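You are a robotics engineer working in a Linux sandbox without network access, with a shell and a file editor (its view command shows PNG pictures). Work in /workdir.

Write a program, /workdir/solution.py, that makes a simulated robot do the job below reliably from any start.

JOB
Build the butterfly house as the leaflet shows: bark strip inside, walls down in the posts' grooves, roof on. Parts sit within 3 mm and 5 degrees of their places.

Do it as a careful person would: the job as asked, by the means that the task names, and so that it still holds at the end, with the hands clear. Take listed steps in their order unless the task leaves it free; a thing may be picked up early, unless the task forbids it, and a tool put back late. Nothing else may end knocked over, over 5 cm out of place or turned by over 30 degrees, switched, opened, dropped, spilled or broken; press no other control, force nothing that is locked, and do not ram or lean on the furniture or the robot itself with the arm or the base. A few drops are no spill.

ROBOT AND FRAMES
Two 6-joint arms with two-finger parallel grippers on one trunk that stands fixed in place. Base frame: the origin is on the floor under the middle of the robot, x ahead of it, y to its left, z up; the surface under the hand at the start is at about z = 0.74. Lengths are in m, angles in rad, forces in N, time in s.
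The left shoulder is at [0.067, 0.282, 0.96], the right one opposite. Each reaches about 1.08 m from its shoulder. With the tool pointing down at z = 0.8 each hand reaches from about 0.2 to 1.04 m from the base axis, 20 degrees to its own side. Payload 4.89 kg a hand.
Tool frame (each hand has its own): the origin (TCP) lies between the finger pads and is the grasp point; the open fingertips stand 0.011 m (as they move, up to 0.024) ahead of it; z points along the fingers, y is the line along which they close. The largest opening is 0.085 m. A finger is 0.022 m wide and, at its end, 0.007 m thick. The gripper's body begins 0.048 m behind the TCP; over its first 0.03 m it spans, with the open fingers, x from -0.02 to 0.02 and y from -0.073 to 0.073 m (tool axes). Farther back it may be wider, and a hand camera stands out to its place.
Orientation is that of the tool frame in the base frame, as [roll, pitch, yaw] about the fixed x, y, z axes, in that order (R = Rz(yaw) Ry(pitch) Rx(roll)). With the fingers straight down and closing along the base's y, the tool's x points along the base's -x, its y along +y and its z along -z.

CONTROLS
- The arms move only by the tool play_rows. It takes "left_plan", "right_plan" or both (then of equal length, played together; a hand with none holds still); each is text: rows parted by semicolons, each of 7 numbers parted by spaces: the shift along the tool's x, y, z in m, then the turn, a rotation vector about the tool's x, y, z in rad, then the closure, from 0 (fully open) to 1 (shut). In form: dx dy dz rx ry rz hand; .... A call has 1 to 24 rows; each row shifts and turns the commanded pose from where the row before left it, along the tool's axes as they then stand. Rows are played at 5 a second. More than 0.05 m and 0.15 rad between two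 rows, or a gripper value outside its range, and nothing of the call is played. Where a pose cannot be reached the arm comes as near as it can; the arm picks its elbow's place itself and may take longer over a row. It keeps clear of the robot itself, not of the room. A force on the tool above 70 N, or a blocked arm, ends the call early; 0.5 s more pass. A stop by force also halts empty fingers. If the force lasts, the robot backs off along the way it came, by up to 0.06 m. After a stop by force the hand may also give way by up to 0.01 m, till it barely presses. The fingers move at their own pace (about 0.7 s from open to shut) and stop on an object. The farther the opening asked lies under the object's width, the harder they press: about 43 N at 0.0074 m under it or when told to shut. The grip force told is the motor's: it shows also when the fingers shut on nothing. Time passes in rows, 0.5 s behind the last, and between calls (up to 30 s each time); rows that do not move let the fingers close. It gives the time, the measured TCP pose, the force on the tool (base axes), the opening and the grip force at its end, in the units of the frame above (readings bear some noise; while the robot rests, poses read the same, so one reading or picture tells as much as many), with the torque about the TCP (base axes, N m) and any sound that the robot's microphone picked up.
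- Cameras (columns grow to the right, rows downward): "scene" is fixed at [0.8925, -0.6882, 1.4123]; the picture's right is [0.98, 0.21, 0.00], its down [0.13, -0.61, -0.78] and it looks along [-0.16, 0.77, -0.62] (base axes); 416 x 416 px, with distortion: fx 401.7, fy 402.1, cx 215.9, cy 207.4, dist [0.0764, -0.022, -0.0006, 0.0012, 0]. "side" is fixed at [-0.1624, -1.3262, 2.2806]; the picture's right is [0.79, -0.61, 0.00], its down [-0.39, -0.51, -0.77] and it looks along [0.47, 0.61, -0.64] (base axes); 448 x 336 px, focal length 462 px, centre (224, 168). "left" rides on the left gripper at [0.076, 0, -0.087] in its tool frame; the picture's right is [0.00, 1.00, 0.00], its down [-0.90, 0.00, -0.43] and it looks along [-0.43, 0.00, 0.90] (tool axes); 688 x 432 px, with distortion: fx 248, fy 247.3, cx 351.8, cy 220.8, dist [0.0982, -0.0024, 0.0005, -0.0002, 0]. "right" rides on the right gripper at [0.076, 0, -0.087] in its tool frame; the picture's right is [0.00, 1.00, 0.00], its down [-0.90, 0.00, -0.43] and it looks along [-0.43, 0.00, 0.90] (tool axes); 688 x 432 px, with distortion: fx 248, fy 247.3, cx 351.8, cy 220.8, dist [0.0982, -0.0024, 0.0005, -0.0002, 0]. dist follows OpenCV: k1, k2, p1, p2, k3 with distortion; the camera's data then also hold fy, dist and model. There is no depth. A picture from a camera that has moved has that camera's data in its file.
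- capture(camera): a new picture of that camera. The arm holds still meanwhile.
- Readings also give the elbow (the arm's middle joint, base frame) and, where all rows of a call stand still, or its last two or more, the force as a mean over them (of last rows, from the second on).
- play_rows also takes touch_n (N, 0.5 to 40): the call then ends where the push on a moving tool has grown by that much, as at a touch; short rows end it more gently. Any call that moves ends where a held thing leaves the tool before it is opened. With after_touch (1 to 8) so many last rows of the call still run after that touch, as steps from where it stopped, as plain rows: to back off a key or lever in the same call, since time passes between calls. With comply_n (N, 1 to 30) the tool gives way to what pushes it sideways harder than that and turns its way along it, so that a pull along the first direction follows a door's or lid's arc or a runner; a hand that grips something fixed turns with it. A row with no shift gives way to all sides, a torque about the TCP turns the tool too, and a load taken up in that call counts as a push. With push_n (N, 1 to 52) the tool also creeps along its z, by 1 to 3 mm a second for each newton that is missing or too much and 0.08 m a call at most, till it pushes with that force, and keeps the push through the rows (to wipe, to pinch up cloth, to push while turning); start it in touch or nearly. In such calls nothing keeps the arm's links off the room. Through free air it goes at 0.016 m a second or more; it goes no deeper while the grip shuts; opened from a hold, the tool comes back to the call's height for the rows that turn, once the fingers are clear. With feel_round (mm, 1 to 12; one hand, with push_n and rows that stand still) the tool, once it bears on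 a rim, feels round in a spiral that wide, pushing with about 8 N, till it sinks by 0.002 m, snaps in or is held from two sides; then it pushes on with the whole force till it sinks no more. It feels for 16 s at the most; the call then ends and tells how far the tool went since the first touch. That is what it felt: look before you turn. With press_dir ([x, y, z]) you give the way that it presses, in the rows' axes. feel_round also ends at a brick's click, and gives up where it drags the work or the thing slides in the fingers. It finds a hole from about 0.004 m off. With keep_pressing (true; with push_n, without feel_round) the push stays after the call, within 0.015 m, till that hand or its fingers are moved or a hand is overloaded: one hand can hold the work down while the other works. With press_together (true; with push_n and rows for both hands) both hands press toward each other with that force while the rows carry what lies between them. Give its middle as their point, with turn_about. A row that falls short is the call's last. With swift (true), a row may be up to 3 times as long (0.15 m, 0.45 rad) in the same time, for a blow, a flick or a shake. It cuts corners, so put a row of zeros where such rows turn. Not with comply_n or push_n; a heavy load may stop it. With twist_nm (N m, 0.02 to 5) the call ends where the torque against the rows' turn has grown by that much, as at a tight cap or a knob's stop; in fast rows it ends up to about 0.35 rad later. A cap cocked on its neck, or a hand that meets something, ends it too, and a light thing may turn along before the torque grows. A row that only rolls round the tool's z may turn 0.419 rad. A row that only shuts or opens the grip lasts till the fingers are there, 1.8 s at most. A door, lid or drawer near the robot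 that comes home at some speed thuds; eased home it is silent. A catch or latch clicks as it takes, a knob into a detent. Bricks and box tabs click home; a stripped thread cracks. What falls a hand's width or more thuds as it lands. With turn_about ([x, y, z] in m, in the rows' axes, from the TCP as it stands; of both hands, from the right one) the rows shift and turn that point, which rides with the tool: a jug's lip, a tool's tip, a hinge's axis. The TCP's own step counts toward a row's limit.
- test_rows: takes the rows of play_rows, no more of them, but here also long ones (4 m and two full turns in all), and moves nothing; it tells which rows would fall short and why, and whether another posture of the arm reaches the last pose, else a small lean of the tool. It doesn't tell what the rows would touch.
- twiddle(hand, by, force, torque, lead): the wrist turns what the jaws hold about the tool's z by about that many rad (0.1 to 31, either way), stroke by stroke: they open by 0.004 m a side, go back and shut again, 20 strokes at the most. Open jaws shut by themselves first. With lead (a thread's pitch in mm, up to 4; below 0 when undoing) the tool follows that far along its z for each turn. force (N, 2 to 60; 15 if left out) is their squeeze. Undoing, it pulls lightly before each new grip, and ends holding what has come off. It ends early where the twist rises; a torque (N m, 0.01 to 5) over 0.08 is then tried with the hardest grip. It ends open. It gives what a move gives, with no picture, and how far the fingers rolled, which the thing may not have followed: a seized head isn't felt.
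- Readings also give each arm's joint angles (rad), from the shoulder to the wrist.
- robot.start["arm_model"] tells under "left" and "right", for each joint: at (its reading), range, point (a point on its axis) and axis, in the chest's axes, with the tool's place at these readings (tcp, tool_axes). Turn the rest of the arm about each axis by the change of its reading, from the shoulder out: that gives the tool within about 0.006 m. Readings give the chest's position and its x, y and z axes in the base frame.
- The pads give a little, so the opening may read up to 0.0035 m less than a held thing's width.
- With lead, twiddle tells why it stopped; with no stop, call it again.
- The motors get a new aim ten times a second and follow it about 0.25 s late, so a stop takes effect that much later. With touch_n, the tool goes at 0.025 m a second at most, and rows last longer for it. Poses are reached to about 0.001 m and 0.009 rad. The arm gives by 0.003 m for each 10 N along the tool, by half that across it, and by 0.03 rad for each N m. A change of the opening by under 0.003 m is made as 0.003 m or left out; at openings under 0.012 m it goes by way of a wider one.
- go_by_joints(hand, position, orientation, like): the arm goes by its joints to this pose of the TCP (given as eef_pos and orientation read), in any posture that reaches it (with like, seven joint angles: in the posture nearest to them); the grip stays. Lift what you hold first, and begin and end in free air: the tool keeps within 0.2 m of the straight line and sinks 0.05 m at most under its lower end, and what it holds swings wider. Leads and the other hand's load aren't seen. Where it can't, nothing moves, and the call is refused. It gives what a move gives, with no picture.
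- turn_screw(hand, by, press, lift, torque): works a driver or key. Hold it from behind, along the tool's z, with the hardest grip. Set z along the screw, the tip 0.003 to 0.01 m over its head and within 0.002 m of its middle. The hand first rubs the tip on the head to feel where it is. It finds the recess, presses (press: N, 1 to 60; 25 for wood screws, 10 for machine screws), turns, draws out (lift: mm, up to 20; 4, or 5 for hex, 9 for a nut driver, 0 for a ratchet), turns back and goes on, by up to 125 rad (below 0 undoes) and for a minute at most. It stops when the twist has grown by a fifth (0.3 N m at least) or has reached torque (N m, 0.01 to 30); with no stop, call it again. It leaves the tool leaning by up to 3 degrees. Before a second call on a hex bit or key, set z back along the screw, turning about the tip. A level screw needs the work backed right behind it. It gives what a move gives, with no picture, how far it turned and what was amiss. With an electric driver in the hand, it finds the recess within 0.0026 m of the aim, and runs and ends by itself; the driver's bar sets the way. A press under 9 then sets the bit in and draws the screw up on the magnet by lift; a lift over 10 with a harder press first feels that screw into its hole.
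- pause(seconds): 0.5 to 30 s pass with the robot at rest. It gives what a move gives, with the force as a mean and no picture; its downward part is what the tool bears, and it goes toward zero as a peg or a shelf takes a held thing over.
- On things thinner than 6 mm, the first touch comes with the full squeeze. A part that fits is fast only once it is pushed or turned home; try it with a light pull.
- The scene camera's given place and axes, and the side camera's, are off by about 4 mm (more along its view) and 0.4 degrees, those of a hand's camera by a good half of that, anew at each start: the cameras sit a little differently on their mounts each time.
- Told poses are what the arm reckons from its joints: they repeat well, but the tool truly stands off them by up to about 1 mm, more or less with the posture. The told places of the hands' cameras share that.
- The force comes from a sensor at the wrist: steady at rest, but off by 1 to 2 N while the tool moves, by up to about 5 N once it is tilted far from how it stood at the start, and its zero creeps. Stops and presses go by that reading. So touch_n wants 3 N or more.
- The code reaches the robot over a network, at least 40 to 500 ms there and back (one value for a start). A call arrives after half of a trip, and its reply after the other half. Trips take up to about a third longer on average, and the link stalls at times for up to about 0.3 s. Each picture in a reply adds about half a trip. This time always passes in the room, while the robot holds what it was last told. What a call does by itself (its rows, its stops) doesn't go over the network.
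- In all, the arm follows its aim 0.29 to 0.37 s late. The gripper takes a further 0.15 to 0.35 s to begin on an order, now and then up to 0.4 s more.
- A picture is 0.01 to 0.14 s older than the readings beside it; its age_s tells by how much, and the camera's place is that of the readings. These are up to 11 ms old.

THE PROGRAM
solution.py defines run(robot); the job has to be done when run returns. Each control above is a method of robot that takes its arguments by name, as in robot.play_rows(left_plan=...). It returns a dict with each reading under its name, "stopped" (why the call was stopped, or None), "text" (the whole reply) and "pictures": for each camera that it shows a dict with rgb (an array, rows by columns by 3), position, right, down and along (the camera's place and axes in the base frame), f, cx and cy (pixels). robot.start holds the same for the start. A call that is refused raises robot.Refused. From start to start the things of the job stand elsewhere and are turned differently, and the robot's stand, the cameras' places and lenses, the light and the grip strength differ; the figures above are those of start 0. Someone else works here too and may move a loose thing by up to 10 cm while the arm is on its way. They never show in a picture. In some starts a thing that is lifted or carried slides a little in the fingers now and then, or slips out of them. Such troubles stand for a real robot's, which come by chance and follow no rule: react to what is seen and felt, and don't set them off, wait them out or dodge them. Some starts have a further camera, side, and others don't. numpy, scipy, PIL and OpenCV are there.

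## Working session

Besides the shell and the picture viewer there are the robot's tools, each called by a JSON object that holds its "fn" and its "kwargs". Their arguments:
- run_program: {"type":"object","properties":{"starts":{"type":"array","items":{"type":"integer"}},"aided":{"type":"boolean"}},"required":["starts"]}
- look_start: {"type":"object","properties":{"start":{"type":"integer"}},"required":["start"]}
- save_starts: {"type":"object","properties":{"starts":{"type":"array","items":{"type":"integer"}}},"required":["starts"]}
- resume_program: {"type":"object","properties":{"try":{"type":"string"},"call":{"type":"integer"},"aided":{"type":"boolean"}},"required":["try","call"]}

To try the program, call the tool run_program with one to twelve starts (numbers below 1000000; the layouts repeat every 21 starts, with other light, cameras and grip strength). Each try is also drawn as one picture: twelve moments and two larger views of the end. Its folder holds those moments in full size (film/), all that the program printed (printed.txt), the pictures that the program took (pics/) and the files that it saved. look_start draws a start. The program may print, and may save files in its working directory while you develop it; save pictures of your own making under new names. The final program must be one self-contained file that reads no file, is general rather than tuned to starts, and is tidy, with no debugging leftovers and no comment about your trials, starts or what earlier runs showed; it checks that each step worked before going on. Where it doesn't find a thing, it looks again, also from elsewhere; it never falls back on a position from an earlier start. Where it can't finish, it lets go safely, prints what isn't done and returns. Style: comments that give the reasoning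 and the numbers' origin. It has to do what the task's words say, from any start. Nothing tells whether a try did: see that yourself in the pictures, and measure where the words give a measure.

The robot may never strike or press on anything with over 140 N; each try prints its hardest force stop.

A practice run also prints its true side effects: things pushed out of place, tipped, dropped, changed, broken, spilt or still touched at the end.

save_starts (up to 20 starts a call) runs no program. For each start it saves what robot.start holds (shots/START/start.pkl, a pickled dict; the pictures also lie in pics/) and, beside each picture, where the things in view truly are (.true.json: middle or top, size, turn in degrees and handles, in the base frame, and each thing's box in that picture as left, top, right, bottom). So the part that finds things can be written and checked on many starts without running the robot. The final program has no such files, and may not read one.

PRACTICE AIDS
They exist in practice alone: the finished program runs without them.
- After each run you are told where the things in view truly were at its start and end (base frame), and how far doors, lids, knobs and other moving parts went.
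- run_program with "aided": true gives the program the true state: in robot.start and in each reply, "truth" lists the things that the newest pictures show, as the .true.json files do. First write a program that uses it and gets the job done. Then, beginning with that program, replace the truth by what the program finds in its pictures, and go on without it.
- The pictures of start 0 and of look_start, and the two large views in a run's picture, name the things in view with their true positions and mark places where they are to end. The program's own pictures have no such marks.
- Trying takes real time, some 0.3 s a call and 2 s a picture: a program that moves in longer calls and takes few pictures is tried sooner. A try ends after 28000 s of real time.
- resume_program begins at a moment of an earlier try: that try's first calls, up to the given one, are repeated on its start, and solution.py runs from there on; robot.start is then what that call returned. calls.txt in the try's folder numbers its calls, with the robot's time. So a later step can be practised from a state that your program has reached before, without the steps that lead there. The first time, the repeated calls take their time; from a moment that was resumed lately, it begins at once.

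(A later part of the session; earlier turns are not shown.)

```bash
cd /workdir; head -c 2200 runs/021_start7/notes.txt; echo; python dev/show.py 021_start7 36 60 bark; grep -h -A0 "^bark" runs/02[01]_*/notes.txt | cut -c1-400 | grep -o "w [0-9]* slant [-0-9]*\|touch [^;]*\|slide [^;]*" | tr '\n' ';' | sed 's/;w /\nw /g' | cut -c1-200
```

```text
floor b 0.51 0.41; floor b 0.19 0.15; roof 0.83 0.43; roof 0.26 0.14; post ho 0.53 0.36; post ho 0.33 0.19; wall ho 0.58 0.43; wall ho 0.32 0.05; bark st 0.51 0.60; bark st 0.35 0.28; blue wa 0.55 0.77; blue wa 0.35 0.22; green w 0.66 0.74; green w 0.61 0.75; green w 0.38 0.30; yellow  0.64 0.79; yellow  0.35 0.35; slot [52.1  1.  57.8  0.8]; 
bark strip right cost 0.0 w 12 slant 15 [-1. -1.]@25; part 0.67 [-0.6 0.0 -0.3 0.0 -0.3 -0.0]; held 0.61 [-0.2 0.3 0.1 -0.1 -0.7 -0.2]; house 0.70 [-0.6 -0.3 0.3 0.0 0.0 0.0]; touch 1 err -0.6 F -0.2; slide 0 h -1.3 F [0.4 0.5 0.9]; again 0.00; held 0.60 [-0.3 -0.1 0.0 -0.0 0.2 -0.2]; house 0.70 [-1.4 -0.9 0.2 0.0 0.0 -0.0]; touch 1 err -1.0 F 1.2; slide 0 h -1.4 F [0.4 0.3 0.5]; again 0.00; held 0.54 [-0.1 -0.2 0.2 -0.1 0.1 -0.2]; house 0.71 [-1.2 -1.6 -0.2 0.0 0.0 0.1]; touch 1 err -1.2 F 0.0; slide 0 h -1.2 F [0.7 0.5 0.1]; again 0.00; held 0.57 [-0.3 0.1 -0.4 -0.0 0.2 -0.1]; house 0.70 [-1.7 -1.0 0.3 0.0 0.0 0.1]; touch 1 err -1.1 F -0.2; slide 0 h -1.1 F [0.8 0.5 0.1]; again 0.00; held 0.62 [0.1 0.4 0.4 -0.0 0.1 -0.1]; house 0.70 [-1.3 -0.5 -0.2 0.0 0.0 0.0]; touch 1 err -1.2 F -0.1; slide 0 h -1.5 F [1.2 0.9 0.5]; again 0.00; 
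36 98 r [0.7324, -0.1165, 0.8623] [0.7, -0.6, 0.0] 0.0119 12 3  
37 101 r [0.7364, -0.1127, 0.8554] [0.3, -0.8, -0.2] 0.0119 3.5 12 row 10 (right): touch 
38 104 r [0.7319, -0.1115, 0.8568] [0.4, 0.5, 0.9] 0.0119 8 13 row 11 (right): touch 
39 105 r [0.7321, -0.1118, 0.8876] [0.8, -0.2, -0.9] 0.0119  3  
40 cap right ([0.731, -0.105, 0.843], -155.0, 8, [11.1, 0.2, 43.7])
41 108 r [0.7314, -0.1185, 0.8622] [1.0, -0.4, -0.5] 0.0119 12 3  
42 111 r [0.735, -0.1147, 0.8552] [1.3, -0.5, 0.7] 0.0119 3.5 12 row 10 (right): touch 
43 114 r [0.7316, -0.1125, 0.8566] [0.4, 0.3, 0.5] 0.0119 8 13 row 11 (right): touch 
44 115 r [0.7316, -0.113, 0.8879] [0.5, 0.0, -0.7] 0.0119  3  
45 cap right ([0.731, -0.107, 0.843], -156.0, 8, [10.9, -0.2, 44.0])
46 118 r [0.7306, -0.1197, 0.862] [0.9, -0.3, -0.2] 0.0119 12 3  
47 121 r [0.7339, -0.1167, 0.8551] [0.9, -0.5, -0.2] 0.0119 3.5 12 row 10 (right): touch 
48 124 r [0.7303, -0.1137, 0.8567] [0.7, 0.5, 0.1] 0.0119 8 13 row 11 (right): touch 
49 125 r [0.7303, -0.1138, 0.888] [0.6, 0.1, -0.1] 0.0119  3  
50 cap right ([0.73, -0.108, 0.843], -155.0, 7, [10.8, -0.2, 44.1])
51 128 r [0.7297, -0.1218, 0.8624] [0.7, -0.2, 0.2] 0.0119 12 3  
52 131 r [0.7329, -0.1184, 0.8551] [1.1, -0.2, 0.0] 0.0119 3.5 12 row 10 (right): touch 
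53 134 r [0.7301, -0.1206, 0.8563] [0.8, 0.5, 0.1] 0.0119 8 13 row 10 (right): touch 
54 135 r [0.73, -0.1213, 0.8881] [0.3, -0.8, -1.0] 0.0119  3  
55 cap right ([0.729, -0.113, 0.844], -156.0, 11, [11.1, -0.1, 43.5])
56 138 r [0.729, -0.1226, 0.8621] [1.0, -0.6, 0.7] 0.0119 12 3  
57 141 r [0.7317, -0.1198, 0.8551] [0.8, 0.0, 0.6] 0.0119 3.5 12 row 9 (right): touch 
58 144 r [0.7276, -0.1159, 0.8565] [1.2, 0.9, 0.5] 0.0119 8 13 row 12 (right): touch 
59 145 r [0.7278, -0.1161, 0.8881] [0.8, -0.2, -0.2] 0.0119  3  
w 40 slant 40;touch 1 err -0.4 F 0.6;slide 1 h -8.5 F [-0.9 -0.7  0.2]
w 12 slant 15;touch 1 err 0.8 F 0.8;slide 0 h -1.8 F [ 0.2 -1.1  1.2];touch 1 err 0.8 F 0.0;slide 0 h -1.9 F [ 1.5 -1.  -0.3]
w 12 slant 25;touch 1 err -1.1 F 0.9;slide 1 h -7.9 F [0.  1.4 1. ]
w 40 slant 10;touch 1 err -0.3 F 0.1;slide 1 h -7.8 F [ 0.  -0.2 -0.3]
w 12 slant 15;touch 1 err -0.7 F 0.7;slide 1 h -7.7 F [ 0.8 -0.7 -0.8]
w 12 slant 15;touch 1 err -1.4 F 0.5;slide 1 h -8.1 F [ 0.1 -0.2 -0.6]
w 12 slant -20;touch 1 err -3.9 F 0.8;slide 1 h -8.1 F [ 0.7 -0.3 -0.1]
w 12 slant 15;touch 1 err -0.9 F 1.0;slide 1 h -8.3 F [-0.4 -1.9  0. ]
w 12 slant 35;touch 1 err -0.5 F 1.2;slide 0 h -1.4 F [ 2.3 -1.6 -0.9];touch 1 err -0.7 F 1.1;slide 0 h -1.2 F [ 2.1 -1.4 -1.5]
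w 12 slant -30;touch 1 err -3.0 F 0.3;slide 1 h -8.5 F [ 0.6  0.1 -0.7]
w 12 slant 45;touch 1 err -0.5 F 0.2;slide 1 h -8.1 F [-0.7  0.9  1.5]
w 12 slant 15;touch 1 err -0.6 F -0.2;slide 0 h -1.3 F [0.4 0.5 0.9];touch 1 err -1.0 F 1.2;slide 0 h -1.4 F [0.4 0.3 0.5]
w 12 slant 15;touch 1 err -1.4 F 0.4;slide 1 h -8.4 F [ 0.6 -0.2 -0.8];
```

```bash
cd /workdir; ls; wc -l src/*.py dev/*.py; cat src/a_head.py src/b_parts.py
```

```text
__pycache__
dev
pics
runs
shots
solution.py
src
start0
tmp
  135 src/a_head.py
  127 src/b_parts.py
   96 src/c_kin.py
  202 src/d_plan.py
  294 src/e_vision.py
  150 src/e_vision2.py
   93 src/f_arm.py
  112 src/f_insert.py
  288 src/g_job.py
   31 dev/collect.py
   63 dev/data.py
   58 dev/dropset.py
    7 dev/ed.py
   17 dev/fallen.py
   43 dev/feas.py
   18 dev/layouts.py
   61 dev/mini.py
    9 dev/mont.py
   13 dev/moved.py
   51 dev/rec.py
   17 dev/show.py
   32 dev/tools.py
 1917 total
"""Build the butterfly house with two arms and their hand cameras.

The order is the leaflet's: the bark strip into the floor board's slot, four posts with
their grooves facing each other, the blue wall, the two green ones, the yellow one, the roof.

Every part is handled in the same way. It is found by its colour in several pictures and
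located to a fraction of a millimetre by fitting its edges. A planner chooses the arm and
the slant of the grip that reach both the part and its seat without touching anything.
Over the seat one more picture shows both the seat and how the part lies in the fingers.
The fits are tighter than the arm is exact, so a part goes in tilted, one corner first.

Poses are 4 x 4 matrices in the base frame; lengths are in m and angles in rad.
"""
import itertools

import cv2
import numpy as np
from scipy.spatial import Delaunay
from scipy.spatial.transform import Rotation

MM = 0.001
DEG = np.pi / 180
UP = np.array([0.0, 0.0, 1.0])
TABLE_Z = 0.74


class Trouble(Exception):
    """A step did not work; the text says what was seen or felt."""


# ----------------------------------------------------------------------------- geometry

def shift(x=0.0, y=0.0, z=0.0):
    pose = np.eye(4)
    pose[:3, 3] = x, y, z
    return pose


def turn(x=0.0, y=0.0, z=0.0):
    """The pose that turns by this rotation vector."""
    pose = np.eye(4)
    pose[:3, :3] = Rotation.from_rotvec([x, y, z]).as_matrix()
    return pose


def twist(six):
    return shift(*six[:3]) @ turn(*six[3:])


def untwist(pose):
    return np.r_[pose[:3, 3], Rotation.from_matrix(pose[:3, :3]).as_rotvec()]


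def inv(pose):
    return np.linalg.inv(pose)


def apply(pose, points):
    return points @ pose[:3, :3].T + pose[:3, 3]


def unit(vectors):
    return vectors / np.maximum(np.linalg.norm(vectors, axis=-1, keepdims=True), 1e-12)


def between(a, b, step, turn_step=0.12):
    """Poses along the straight way from a (left out) to b."""
    way = b[:3, 3] - a[:3, 3]
    spin = untwist(inv(a) @ b)[3:]
    n = int(max(1, np.ceil(np.linalg.norm(way) / step), np.ceil(np.linalg.norm(spin) / turn_step)))
    return [shift(*way * i / n) @ a @ turn(*spin * i / n) for i in range(1, n + 1)]


class Boxes:
    """A set of boxes: the poses of their middles and their half sizes."""

    def __init__(self, poses, halves):
        self.poses = np.reshape(poses, (-1, 4, 4))
        self.halves = np.reshape(halves, (-1, 3))

    @staticmethod
    def spanning(*spans):
        """Boxes from (x0, x1, y0, y1, z0, z1) in mm."""
        spans = np.reshape(spans, (-1, 3, 2)) * MM
        return Boxes([shift(*s.mean(1)) for s in spans], np.ptp(spans, axis=2) / 2)

    @staticmethod
    def joined(sets):
        sets = [Boxes([], []), *sets]
        return Boxes(np.concatenate([s.poses for s in sets]),
                     np.concatenate([s.halves for s in sets]))

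    def at(self, poses):
        """These boxes carried to one pose, or to each of several."""
        poses = np.reshape(poses, (-1, 1, 4, 4))
        return Boxes(poses @ self.poses, np.tile(self.halves, (len(poses), 1)))

    def bounds(self):
        """Lower and upper corners of each box's upright bounding box."""
        reach = np.einsum('nij,nj->ni', np.abs(self.poses[:, :3, :3]), self.halves)
        return self.poses[:, :3, 3] - reach, self.poses[:, :3, 3] + reach

    def gap(self, other, far=0.03):
        """The least distance to the other boxes (by separating axes), at most far."""
        (low, high), (other_low, other_high) = self.bounds(), other.bounds()
        apart = np.maximum(low[:, None] - other_high, other_low - high[:, None]).max(2)
        i, j = np.nonzero(apart < far)
        if not len(i):
            return far
        a, b = self.poses[i, :3, :3].swapaxes(1, 2), other.poses[j, :3, :3].swapaxes(1, 2)
        crossed = np.cross(a[:, :, None], b[:, None]).reshape(-1, 9, 3)
        axes = unit(np.concatenate([a, b, crossed + 1e-6 * a[:, :1]], 1))
        offset = other.poses[j, :3, 3] - self.poses[i, :3, 3]
        gaps = (np.abs(axes @ offset[..., None]) - np.abs(axes @ a.swapaxes(1, 2)) @ self.halves[i, :, None]
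                - np.abs(axes @ b.swapaxes(1, 2)) @ other.halves[j, :, None])
        return min(far, gaps.max(1).min())

    def reach(self, eye, points, grow=0.0):
        """For each point: what share of the way from the eye to it is free of the grown boxes."""
        free = np.full(len(points), np.inf)
        for pose, half in zip(inv(self.poses), self.halves + grow):
            start = apply(pose, eye)
            free = np.minimum(free, first_hit(start, apply(pose, points) - start, half))
        return free

    def hide(self, eye, points, grow=0.0):
        return self.reach(eye, points, grow) < 1


def first_hit(start, ray, half):
    """After how many of its lengths a ray enters the box of these half sizes; inf if never."""
    ray = np.where(np.abs(ray) < 1e-9, 1e-9, ray)
    a, b = np.moveaxis((-half - start) / ray, -1, 0), np.moveaxis((half - start) / ray, -1, 0)
    enter, leave = np.maximum.reduce(np.minimum(a, b)), np.minimum.reduce(np.maximum(a, b))
    return np.where((0 < enter) & (enter < leave), enter, np.inf)

# ----------------------------------------------------------------------------- the kit

def rectangle(width, depth, x=0, y=0):
    return [(x + i * width / 2, y + j * depth / 2) for i, j in ((-1, -1), (1, -1), (1, 1), (-1, 1))]


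def prism(outline, bottom, top):
    """The edges of an upright prism (outline anticlockwise, mm): ends, and both faces' normals."""
    corners = np.c_[outline, np.zeros(len(outline))] * MM
    ahead = np.roll(corners, -1, 0)
    sides = unit(np.cross(ahead - corners, UP))
    low, high = bottom * MM * UP, top * MM * UP
    edges = []
    for a, b, side, before in zip(corners, ahead, sides, np.roll(sides, 1, 0)):
        edges += [(a + high, b + high, UP, side), (a + low, b + low, -UP, side),
                  (a + low, a + high, before, side)]
    return edges


def rim(outline, height):
    """The edges of a hole's mouth in a top face."""
    return [(a, b, UP, UP) for a, b, _, _ in prism(outline, 0, height)[::3]]


class Kind:
    """The shape of one kind of part. Its frame has z up and the origin under its middle.

    The first of its solids is its body. holds are the ways to grip it, each as (turn about z in
    degrees, width between the pads, height of the TCP, cost); draw is the lift that frees it.
    """

    def __init__(self, solids, edges, symmetry, holds=(), peg=None, draw=10):
        self.solids = Boxes.spanning(*solids)
        self.turns = [turn(z=2 * np.pi * k / symmetry) for k in range(symmetry)]
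        self.body, self.half = self.solids.poses[0], self.solids.halves[0]
        self.upside_down = self.body @ turn(y=np.pi) @ inv(self.body)
        self.holds, self.peg, self.draw = holds, peg, draw * MM
        # Short edges get the denser samples: they alone fix a slim part along its length.
        # None lies right at an end, where other edges meet it.
        samples = []
        for a, b, one, other in edges:
            length = np.linalg.norm(b - a)
            count = round(2.2 * np.sqrt(length / MM))
            for s in np.linspace(1.2 * MM, length - 1.2 * MM, count):
                samples.append((a + (b - a) * s / length, (b - a) / count, one, other))
        self.points, self.steps, self.face_a, self.face_b = np.swapaxes(samples, 0, 1)
        self.crisp = np.abs((self.face_a * self.face_b).sum(1) - 0.5) > 0.49  # square edges and rims


# All sizes are in mm, measured on the kit. Holes and slots are 15 deep and leave about 0.3 a
# side; the grooves, in a post's +x and +y faces, are 7.2 wide for walls of 6.
CORNER = 45 * MM
POST_OUTLINE = [(-12, -12), (12, -12), (12, -3.6), (5, -3.6), (5, 3.6), (12, 3.6),
                (12, 12), (3.6, 12), (3.6, 5), (-3.6, 5), (-3.6, 12), (-12, 12)]
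BARK_RIDGES = [(-14, -7), (14, -7), (20, -5.7), (20, 5.7), (14, 7), (-14, 7), (-20, 5.7), (-20, -5.7)]
BOARD = Kind([(-75, 75, -75, 75, 0, 20)],
             prism(rectangle(150, 150), 0, 20) + rim(rectangle(33.6, 10), 20)
             + [edge for x, y in rectangle(90, 90) for edge in rim(rectangle(15.6, 15.6, x, y), 20)], 2)
POST_HOLDER = Kind([(-140, 140, -35, 35, 0, 30)], prism(rectangle(280, 70), 0, 30), 2)
WALL_HOLDER = Kind([(-115, 115, -75, 75, 0, 30)], prism(rectangle(230, 150), 0, 30), 2)
# The pads reach 24 mm beyond the TCP, so each grip covers the top 20 to 30 mm of its part.
BARK = Kind([(-20, 20, -6, 6, 15, 105), (-16.5, 16.5, -4.7, 4.7, 0, 15)],
            prism(BARK_RIDGES, 20, 102)[2::3] + prism(rectangle(40, 11.6), 15, 105)[::3]
            + prism(rectangle(33, 9.4), 0, 15)[1::3], 2,
            [(0, 12, 98, 0), (180, 12, 98, 0), (90, 40, 96, 1.5), (270, 40, 96, 1.5)], peg=(33, 9.4))
POST = Kind([(-12, 12, -12, 12, 15, 135), (-7.5, 7.5, -7.5, 7.5, 0, 15)], prism(POST_OUTLINE, 15, 135), 1,
            [(about, 24, 127, 0) for about in range(0, 360, 90)], peg=(15, 15), draw=22)
# A wall that faces the arm from far off can only be reached by its two ends.
WALL = Kind([(-39.5, 39.5, -3, 3, 0, 119)], prism(rectangle(79, 6), 0, 119), 2,
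            [(0, 6, 118, 0), (180, 6, 118, 0), (90, 79, 111, 6), (270, 79, 111, 6)], draw=30)
# The roof: eaves, plug, two steps that enclose the pyramid, and the round knob.
ROOF = Kind([(-72, 72, -72, 72, 12, 18), (-41, 41, -41, 41, 0, 12), (-50, 50, -50, 50, 18, 33),
             (-28, 28, -28, 28, 33, 45), (-11, 11, -11, 11, 45, 77)], prism(rectangle(144, 144), 12, 18), 4,
            [(about, 23.7, 80, 0) for about in range(0, 360, 15)])
LEAFLET = Kind([(-210, 210, 0, 8, 0, 300)], prism(rectangle(420, 8, 0, 4), 0, 300), 1)
LEAFLET_REST = shift(z=5 * MM) @ turn(x=-30 * DEG)
# What tells apart the poses of a part that have the same outline, by the part's colour. Each
# mark is a point, a point near it that looks different, and the way from which both are seen.
MARKS = {
    'orange': [((x, 0, 20), (x, 15, 20), UP) for x in (-12, 12)],  # the board's slot
    'white': [((8.5, 0, 135), (0, 0, 135), UP), ((0, 8.5, 135), (0, 0, 135), UP)]  # a post's grooves
    + [((12, 0, z), (12, aside, z), (1, 0, 0)) for z, aside in ((45, 8), (105, -8))]
    + [((0, 12, z), (aside, 12, z), (0, 1, 0)) for z, aside in ((45, 8), (105, -8))]
    + [((7.5 * x, 7.5 * y, 7), (7.5 * x, 7.5 * y, -9), (x, y, 0))  # and its peg
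       for x, y in ((1, 0), (0, 1), (-1, 0), (0, -1))],
    'brown': [((x * 19, y * 5, 6), (x * 10, y * 5, 6), (0, y, 0)) for x, y in rectangle(2, 2)],  # shoulders
    'green': [((x * 14, y * 3, 87), (0, y * 3, 87), (0, y, 0)) for x, y in rectangle(2, 2)],  # slots' ends
    'yellow': [((x * 9.5, y * 3, 40), (x * 31, y * 3, 40), (0, y, 0)) for x, y in rectangle(2, 2)],  # wings
    'red': [((0, 0, 77), (x * 50, y * 50, 26), UP) for x, y in rectangle(2, 2)],  # the knob
}
POSTS_IN_HOLDER = [shift(x * MM, 0, 15 * MM) for x in (-115, -60, -5, 50)]
WALL_SLOT_HEIGHT = 8 * MM


def corner_seat(k):
    """A post's seat on the board; turned like this its grooves face both neighbours."""
    return turn(z=k * np.pi / 2) @ shift(-CORNER, -CORNER, 5 * MM)


def side_seat(k):
    """A wall's seat on the board; sides 0 and 2 run along the slot."""
    return turn(z=k * np.pi / 2) @ shift(0, -CORNER, 20 * MM)


BARK_SEAT = shift(z=5 * MM)
ROOF_SEAT = shift(z=128 * MM)  # the eaves lie on the posts, 140 over the table


class Part:
    """One thing on the table. Once it is seated it goes with the board."""

    def __init__(self, name, kind, colour, pose=None):
        self.name, self.kind, self.colour, self.pose = name, kind, colour, pose
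        self.seat = None

    def at(self, pose):
        """Put it there, in the mind."""
        self.pose = pose
        return self

    def middle(self):
        return (self.pose @ self.kind.body)[:3, 3]

    def boxes(self):
        return self.kind.solids.at(self.pose)
```

```bash
cd /workdir; cat src/c_kin.py src/d_plan.py
```

```text
# ----------------------------------------------------------------------------- the arm's shape

# Lengths of the links, from robot.start["arm_model"].
UPPER_ARM, FOREARM, WRIST_OUT, WRIST_AHEAD, WRIST_TO_TCP = 0.425, 0.392, 0.134, 0.1, 0.242
STRETCH = 0.808   # shoulder to wrist at the most: nearer to the full 0.817 the elbow is too slow
ROLL = 2.95       # the last joint ends at 3.05
HAND_DOWN = turn(y=np.pi)
CAMERA = np.array([0.076, 0, -0.087])  # in the tool frame
OPEN = 0.085      # the jaws' widest opening


def hand_boxes(opening):
    """Fingers, their linkages, body, wrist, camera and the box opposite it, in the tool frame."""
    inner = opening / MM / 2
    tip = np.interp(opening, [0.015, 0.04, 0.065, 0.085], [24, 21.5, 17, 11])
    spans = [(-20, 20, -73, 73, -100, -48), (-40, 40, -40, 40, -290, -78),
             (36, 98, -20, 20, -125, -82), (-58, -30, -20, 20, -122, -83)]
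    for side in (1, -1):
        spans += [(-11, 11, side * inner, side * (inner + 13), tip - 40, tip),
                  (-16, 16, side * inner, side * (inner + 33), tip - 75, tip - 37)]
    return Boxes.spanning(*spans)


class Linkage:
    """Kinematics of one arm, with its elbow up and the tool pointing more or less down.

    A posture is (pan, wrist's radius, wrist's height, pitch, sideways lean, roll). The wrist's
    reach is a disc in radius and height, so every blend of two good postures is good too.
    """

    def __init__(self, shoulder):
        self.shoulder = np.asarray(shoulder, float)
        self.sideways = -np.sign(shoulder[1]) * WRIST_OUT

    @staticmethod
    def _plane(pan):
        zero = np.zeros_like(pan)
        return np.stack([np.cos(pan), np.sin(pan), zero], -1), np.stack([-np.sin(pan), np.cos(pan), zero], -1)

    def postures(self, poses):
        poses = np.reshape(poses, (-1, 4, 4))
        x, z = poses[:, :3, 0], poses[:, :3, 2]
        centre = poses[:, :3, 3] - WRIST_TO_TCP * z - self.shoulder
        distance = np.maximum(np.hypot(centre[:, 0], centre[:, 1]), WRIST_OUT)
        pan = np.arctan2(centre[:, 1], centre[:, 0]) - np.arcsin(self.sideways / distance)
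        out, left = self._plane(pan)
        ahead = unit(np.cross(z, left))
        wrist = centre - WRIST_AHEAD * ahead
        return np.stack([pan, (wrist * out).sum(1), wrist[:, 2], np.arctan2(ahead[:, 2], (ahead * out).sum(1)),
                         np.arcsin((z * left).sum(1)),
                         np.arctan2((x * np.cross(ahead, z)).sum(1), -(x * ahead).sum(1))], 1)

    def _joints(self, postures):
        pan, radius, height, pitch = postures.T[:4]
        out, left = self._plane(pan)
        wrist = self.shoulder + radius[:, None] * out + height[:, None] * UP
        ahead = np.cos(pitch)[:, None] * out + np.sin(pitch)[:, None] * UP
        return out, left, wrist, ahead

    def poses(self, postures):
        postures = np.reshape(postures, (-1, 6))
        _, left, wrist, ahead = self._joints(postures)
        lean, roll = postures[:, 4:5], postures[:, 5:6]
        z = np.cos(lean) * np.cross(left, ahead) + np.sin(lean) * left
        x = np.sin(roll) * np.cross(ahead, z) - np.cos(roll) * ahead
        tcp = wrist + self.sideways * left + WRIST_AHEAD * ahead + WRIST_TO_TCP * z
        return self._frames(x, np.cross(z, x), z, tcp)

    @staticmethod
    def _frames(x, y, z, origin):
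        frames = np.tile(np.eye(4), (len(x), 1, 1))
        frames[:, :3] = np.stack([x, y, z, origin], -1)
        return frames

    def spare(self, poses):
        """How much reach is left at the worst of these neighbouring poses; below 0: none."""
        postures = self.postures(poses)
        roll = postures[:, 5]
        if np.abs(roll).max() > ROLL or np.ptp(roll) > np.pi or np.abs(postures[:, 3:5]).max() > 65 * DEG:
            return -1.0
        return STRETCH - np.hypot(postures[:, 1], postures[:, 2]).max()

    def boxes(self, poses):
        """The wrist's housings and the forearm at these tool poses."""
        postures = self.postures(poses)
        out, left, wrist, ahead = self._joints(postures)
        stretch = np.clip(np.hypot(postures[:, 1], postures[:, 2]), 0.1, UPPER_ARM + FOREARM)
        slope = np.arctan2(postures[:, 2], postures[:, 1]) - np.arccos(
            np.clip((stretch ** 2 + FOREARM ** 2 - UPPER_ARM ** 2) / (2 * stretch * FOREARM), -1, 1))
        along = np.cos(slope)[:, None] * out + np.sin(slope)[:, None] * UP
        housing = self._frames(ahead, left, np.cross(ahead, left), wrist + self.sideways * left + 0.04 * ahead)
        forearm = self._frames(along, left, np.cross(along, left),
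                               wrist + self.sideways / 4 * left - 0.17 * along)
        return Boxes(np.r_[housing, forearm], np.repeat([(0.1, 0.055, 0.055), (0.22, 0.085, 0.055)], len(out), 0))


# ----------------------------------------------------------------------------- planning

TABLE = Boxes([shift(1.0, 0.0, TABLE_Z - 0.1)], [(0.6, 1.5, 0.1)])
MARGIN = 4 * MM        # least gap between the robot and a thing that it isn't to touch
SLACK = 10 * MM        # the jaws are this much wider than a part while they pass over it
STAND_OFF = 65 * MM    # a part is looked at from this far back along the fingers
STAGING_COST = 12      # dearer plans give way to setting the part down and gripping it anew
PEG_RISE = 2.1 * MM    # a tilted peg's far edges stand this much over its lowest corner
WALL_TILT = 6.5 * DEG  # lifts one end of a wall by 9 mm


class Entry:
    """The way into a seat: the part leans so that one corner of its lower end goes in first.

    side gives the signs of that corner's x and y. Poses are the part's, in the seat's frame.
    """

    def __init__(self, kind, side):
        self.side = np.array(side, float)
        if kind.peg:
            size = np.array(kind.peg) * MM
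            self.tilt, self.depth = np.arcsin(PEG_RISE / size), 15 * MM
        elif kind is WALL:
            size = np.array([79, 0]) * MM
            self.tilt, self.depth = np.array([WALL_TILT, 0]), 120 * MM
        else:
            size = np.zeros(2)
            self.tilt, self.depth = np.zeros(2), 12 * MM
        self.hover = (30 if kind.peg else 16) * MM  # height over the mouth for the last look
        self.corner = np.r_[self.side * size / 2, 0]

    def pose(self, height, out=0.0, lean=1.0):
        """The corner this high over the mouth and this far outward of its own place."""
        tilt = lean * self.side * self.tilt
        return (shift(*self.corner + np.r_[self.side * out, self.depth + height])
                @ turn(-tilt[1], tilt[0]) @ shift(*-self.corner))


def entries(kind):
    """The ways in, each with a cost. A post pushes the loose board a little on its way in;
    along the board's diagonal that doesn't turn it, and pulling is steadier than shoving."""
    if kind is POST:
        sides = {(-1, -1): 0, (1, 1): 0.3, (1, -1): 1, (-1, 1): 1}
    elif kind is BARK:
        sides = dict.fromkeys(rectangle(2, 2), 0)
    elif kind is WALL:
        sides = {(1, 0): 0, (-1, 0): 0}
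    else:
        sides = {(0, 0): 0}
    return [(Entry(kind, side), cost) for side, cost in sides.items()]


class Grip:
    """The tool's pose in a part's frame, and the part's width between the pads."""

    def __init__(self, pose, width, cost=0.0):
        self.pose, self.width, self.cost = pose, width, cost
        self.opening = min(width + SLACK, OPEN)
        # Fingers on a wall's ends would meet the posts; it is let go this high and slides home.
        self.early = 30 * MM if width > 0.07 else 0.0


def grips(kind):
    """Grips on a part's top end. The pads lie flat on two faces and the hand may slant about
    the line between them, which lengthens the reach by up to 0.16 m. A slant of about 15
    degrees with the camera underneath gives the best view of the part's lower end."""
    for (about, width, height, cost), slant in itertools.product(kind.holds, range(-50, 51, 5)):
        pose = shift(z=height * MM) @ turn(z=about * DEG) @ turn(y=-slant * DEG) @ HAND_DOWN
        yield Grip(pose, width * MM, cost + ((slant - 15) / 30) ** 2 + (slant < 0))


class Planner:
    """Checks an arm's poses against its reach and against the things on the table.

    The leaflet and the tins are not among those things: they stand behind the parts and the
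    leaflet leans away, while at that distance a hand can only come from the robot's side.
    """

    def __init__(self, linkage, things):
        self.linkage = linkage
        self.things = Boxes.joined([thing.boxes() for thing in things])
        self.room = Boxes.joined([self.things, TABLE])

    def gap(self, poses, opening, load=None):
        moving = Boxes.joined([hand_boxes(opening)] + ([load] if load else []))
        return Boxes.joined([moving.at(poses), self.linkage.boxes(poses)]).gap(self.room)

    def route(self, start, goal, opening, load=None):
        """Poses from start to goal: up, over the top of everything, and down. None if blocked."""
        ends = self.linkage.postures([start, goal])
        moving = Boxes.joined([hand_boxes(opening)] + ([load] if load else []))
        ceiling = max(self.things.bounds()[1][:, 2].max(initial=0), TABLE_Z + 0.15) + 0.02
        for extra in np.arange(0, 0.16, 0.03):
            tops = ends.copy()
            for top, pose in zip(tops, (start, goal)):
                top[2] += max(0, ceiling + extra - moving.at(pose).bounds()[0][:, 2].min())
                top[1] = min(top[1], np.sqrt(STRETCH ** 2 - top[2] ** 2))
            rise, over, fall = (self.linkage.poses(np.linspace(a, b, 2 + int(np.abs((b - a) / [
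                0.015, 0.012, 0.012, 0.04, 0.04, 0.06]).max()))) for a, b in zip([ends[0], *tops], [*tops, ends[1]]))
            if moving.at(over).bounds()[0][:, 2].min() > ceiling - 0.005:
                poses = np.r_[rise[1:], over[1:], fall[1:]]
                # An end may itself be nearer to something than MARGIN; no way can mend that.
                needed = min(MARGIN, self.gap([start, goal], opening, load) - 1 * MM)
                return poses if self.gap(poses, opening, load) >= needed else None
        return None

    def cost(self, poses, opening):
        """Less reach to spare and narrower gaps cost more; inf if it can't be done."""
        spare = self.linkage.spare(poses)
        if spare < 0:
            return np.inf
        gap = self.gap(poses, opening)
        if gap < MARGIN:
            return np.inf
        return max(0, 1 - spare / 0.02) + max(0, 1 - gap / 0.012)

    def pick_cost(self, kind, pose, grip):
        """Of taking a part from this pose, or of setting it down there."""
        tool = pose @ grip.pose
        return self._leave_cost(tool, grip, shift(z=kind.draw) @ tool)

    def _leave_cost(self, tool, grip, *more):
        """Of the way between a part and the stand-off, where the jaws open wide for the camera."""
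        back = tool @ shift(z=-STAND_OFF)
        cost = self.cost([tool, tool @ shift(z=-STAND_OFF / 2), back, *more], grip.opening)
        return cost if np.isinf(cost) or self.gap([back], OPEN) > MARGIN else np.inf

    def seat_cost(self, kind, seat, grip):
        """The cheapest (cost, turn, entry) for this grip, over the part's equal turns."""
        best = (np.inf, None, None)
        for spin in kind.turns:
            cost = self._leave_cost(seat @ spin @ shift(z=grip.early) @ grip.pose, grip)
            for entry, extra in entries(kind):
                if cost + extra < best[0]:
                    way = [entry.pose(entry.hover), entry.pose(-4 * MM), entry.pose(-8 * MM, lean=0)]
                    total = cost + extra + self.cost(seat @ spin @ way @ grip.pose, grip.width)
                    if total < best[0]:
                        best = (total, spin, entry)
        return best


class Plan:
    """Who takes which part how, and the seat (in the board's frame) or table pose it goes to."""

    def __init__(self, cost=np.inf, part=None, arm=None, grip=None, seat=None, entry=None, spot=None):
        self.cost, self.part, self.arm, self.grip = cost, part, arm, grip
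        self.seat, self.entry, self.spot = seat, entry, spot


def direct_plan(arms, part, seat, board, things):
    """The cheapest way to take a part from where it is straight to a seat."""
    best = Plan()
    for arm in arms:
        planner = Planner(arm.linkage, things)
        for grip in sorted(grips(part.kind), key=lambda grip: grip.cost):
            if grip.cost >= best.cost:
                break
            cost = grip.cost + planner.pick_cost(part.kind, part.pose, grip)
            if cost < best.cost:
                more, spin, entry = planner.seat_cost(part.kind, board.pose @ seat, grip)
                if cost + more < best.cost:
                    best = Plan(cost + more, part, arm, grip, seat @ spin, entry)
    return best


def free_spots(things):
    """Places on the table well clear of all things. They lie among them, so not off the table."""
    corners = np.concatenate([apply(t.pose, t.kind.points)[:, :2] for t in things])
    spots = np.mgrid[0.5:1.0:0.02, -0.4:0.4:0.02].reshape(2, -1).T
    spots = spots[Delaunay(corners).find_simplex(spots) >= 0]
    boxes = Boxes.joined([t.boxes() for t in things])
    pillar = Boxes.spanning((-1, 1, -1, 1, 0, 200))
    room = np.array([pillar.at(shift(x, y, TABLE_Z)).gap(boxes, 0.07) for x, y in spots])
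    chosen = []
    for spot in spots[room > 0.035][np.argsort(np.linalg.norm(spots - (0.7, 0), axis=1)[room > 0.035]
                                               - 4 * room[room > 0.035])]:
        if all(np.linalg.norm(spot - other) > 0.06 for other in chosen):
            chosen.append(spot)
    return chosen[:6]


def staging_plan(arms, part, seat, board, things):
    """A way to stand a part on the table where another grip or the other arm can carry on."""
    planners = [Planner(arm.linkage, things) for arm in arms]
    picks = [(grip.cost + planner.pick_cost(part.kind, part.pose, grip), arm, planner, grip)
             for arm, planner in zip(arms, planners) for grip in grips(part.kind)]
    picks = sorted((pick for pick in picks if np.isfinite(pick[0])), key=lambda pick: pick[0])[:40]
    best = Plan()
    for (x, y), yaw in itertools.product(free_spots(things), np.arange(0, 360 / len(part.kind.turns), 30)):
        spot = shift(x, y, TABLE_Z) @ turn(z=yaw * DEG)
        first = Plan()
        for (cost, arm, planner, grip), spin in itertools.product(picks, part.kind.turns):
            if cost < min(first.cost, best.cost):
                cost += planner.pick_cost(part.kind, spot @ spin, grip)
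                if cost < first.cost:
                    first = Plan(cost, part, arm, grip, spot=spot @ spin)
        if first.cost < best.cost:
            first.cost += direct_plan(arms, Part(part.name, part.kind, part.colour, spot), seat, board, things).cost
            best = min(best, first, key=lambda plan: plan.cost)
    return best
```

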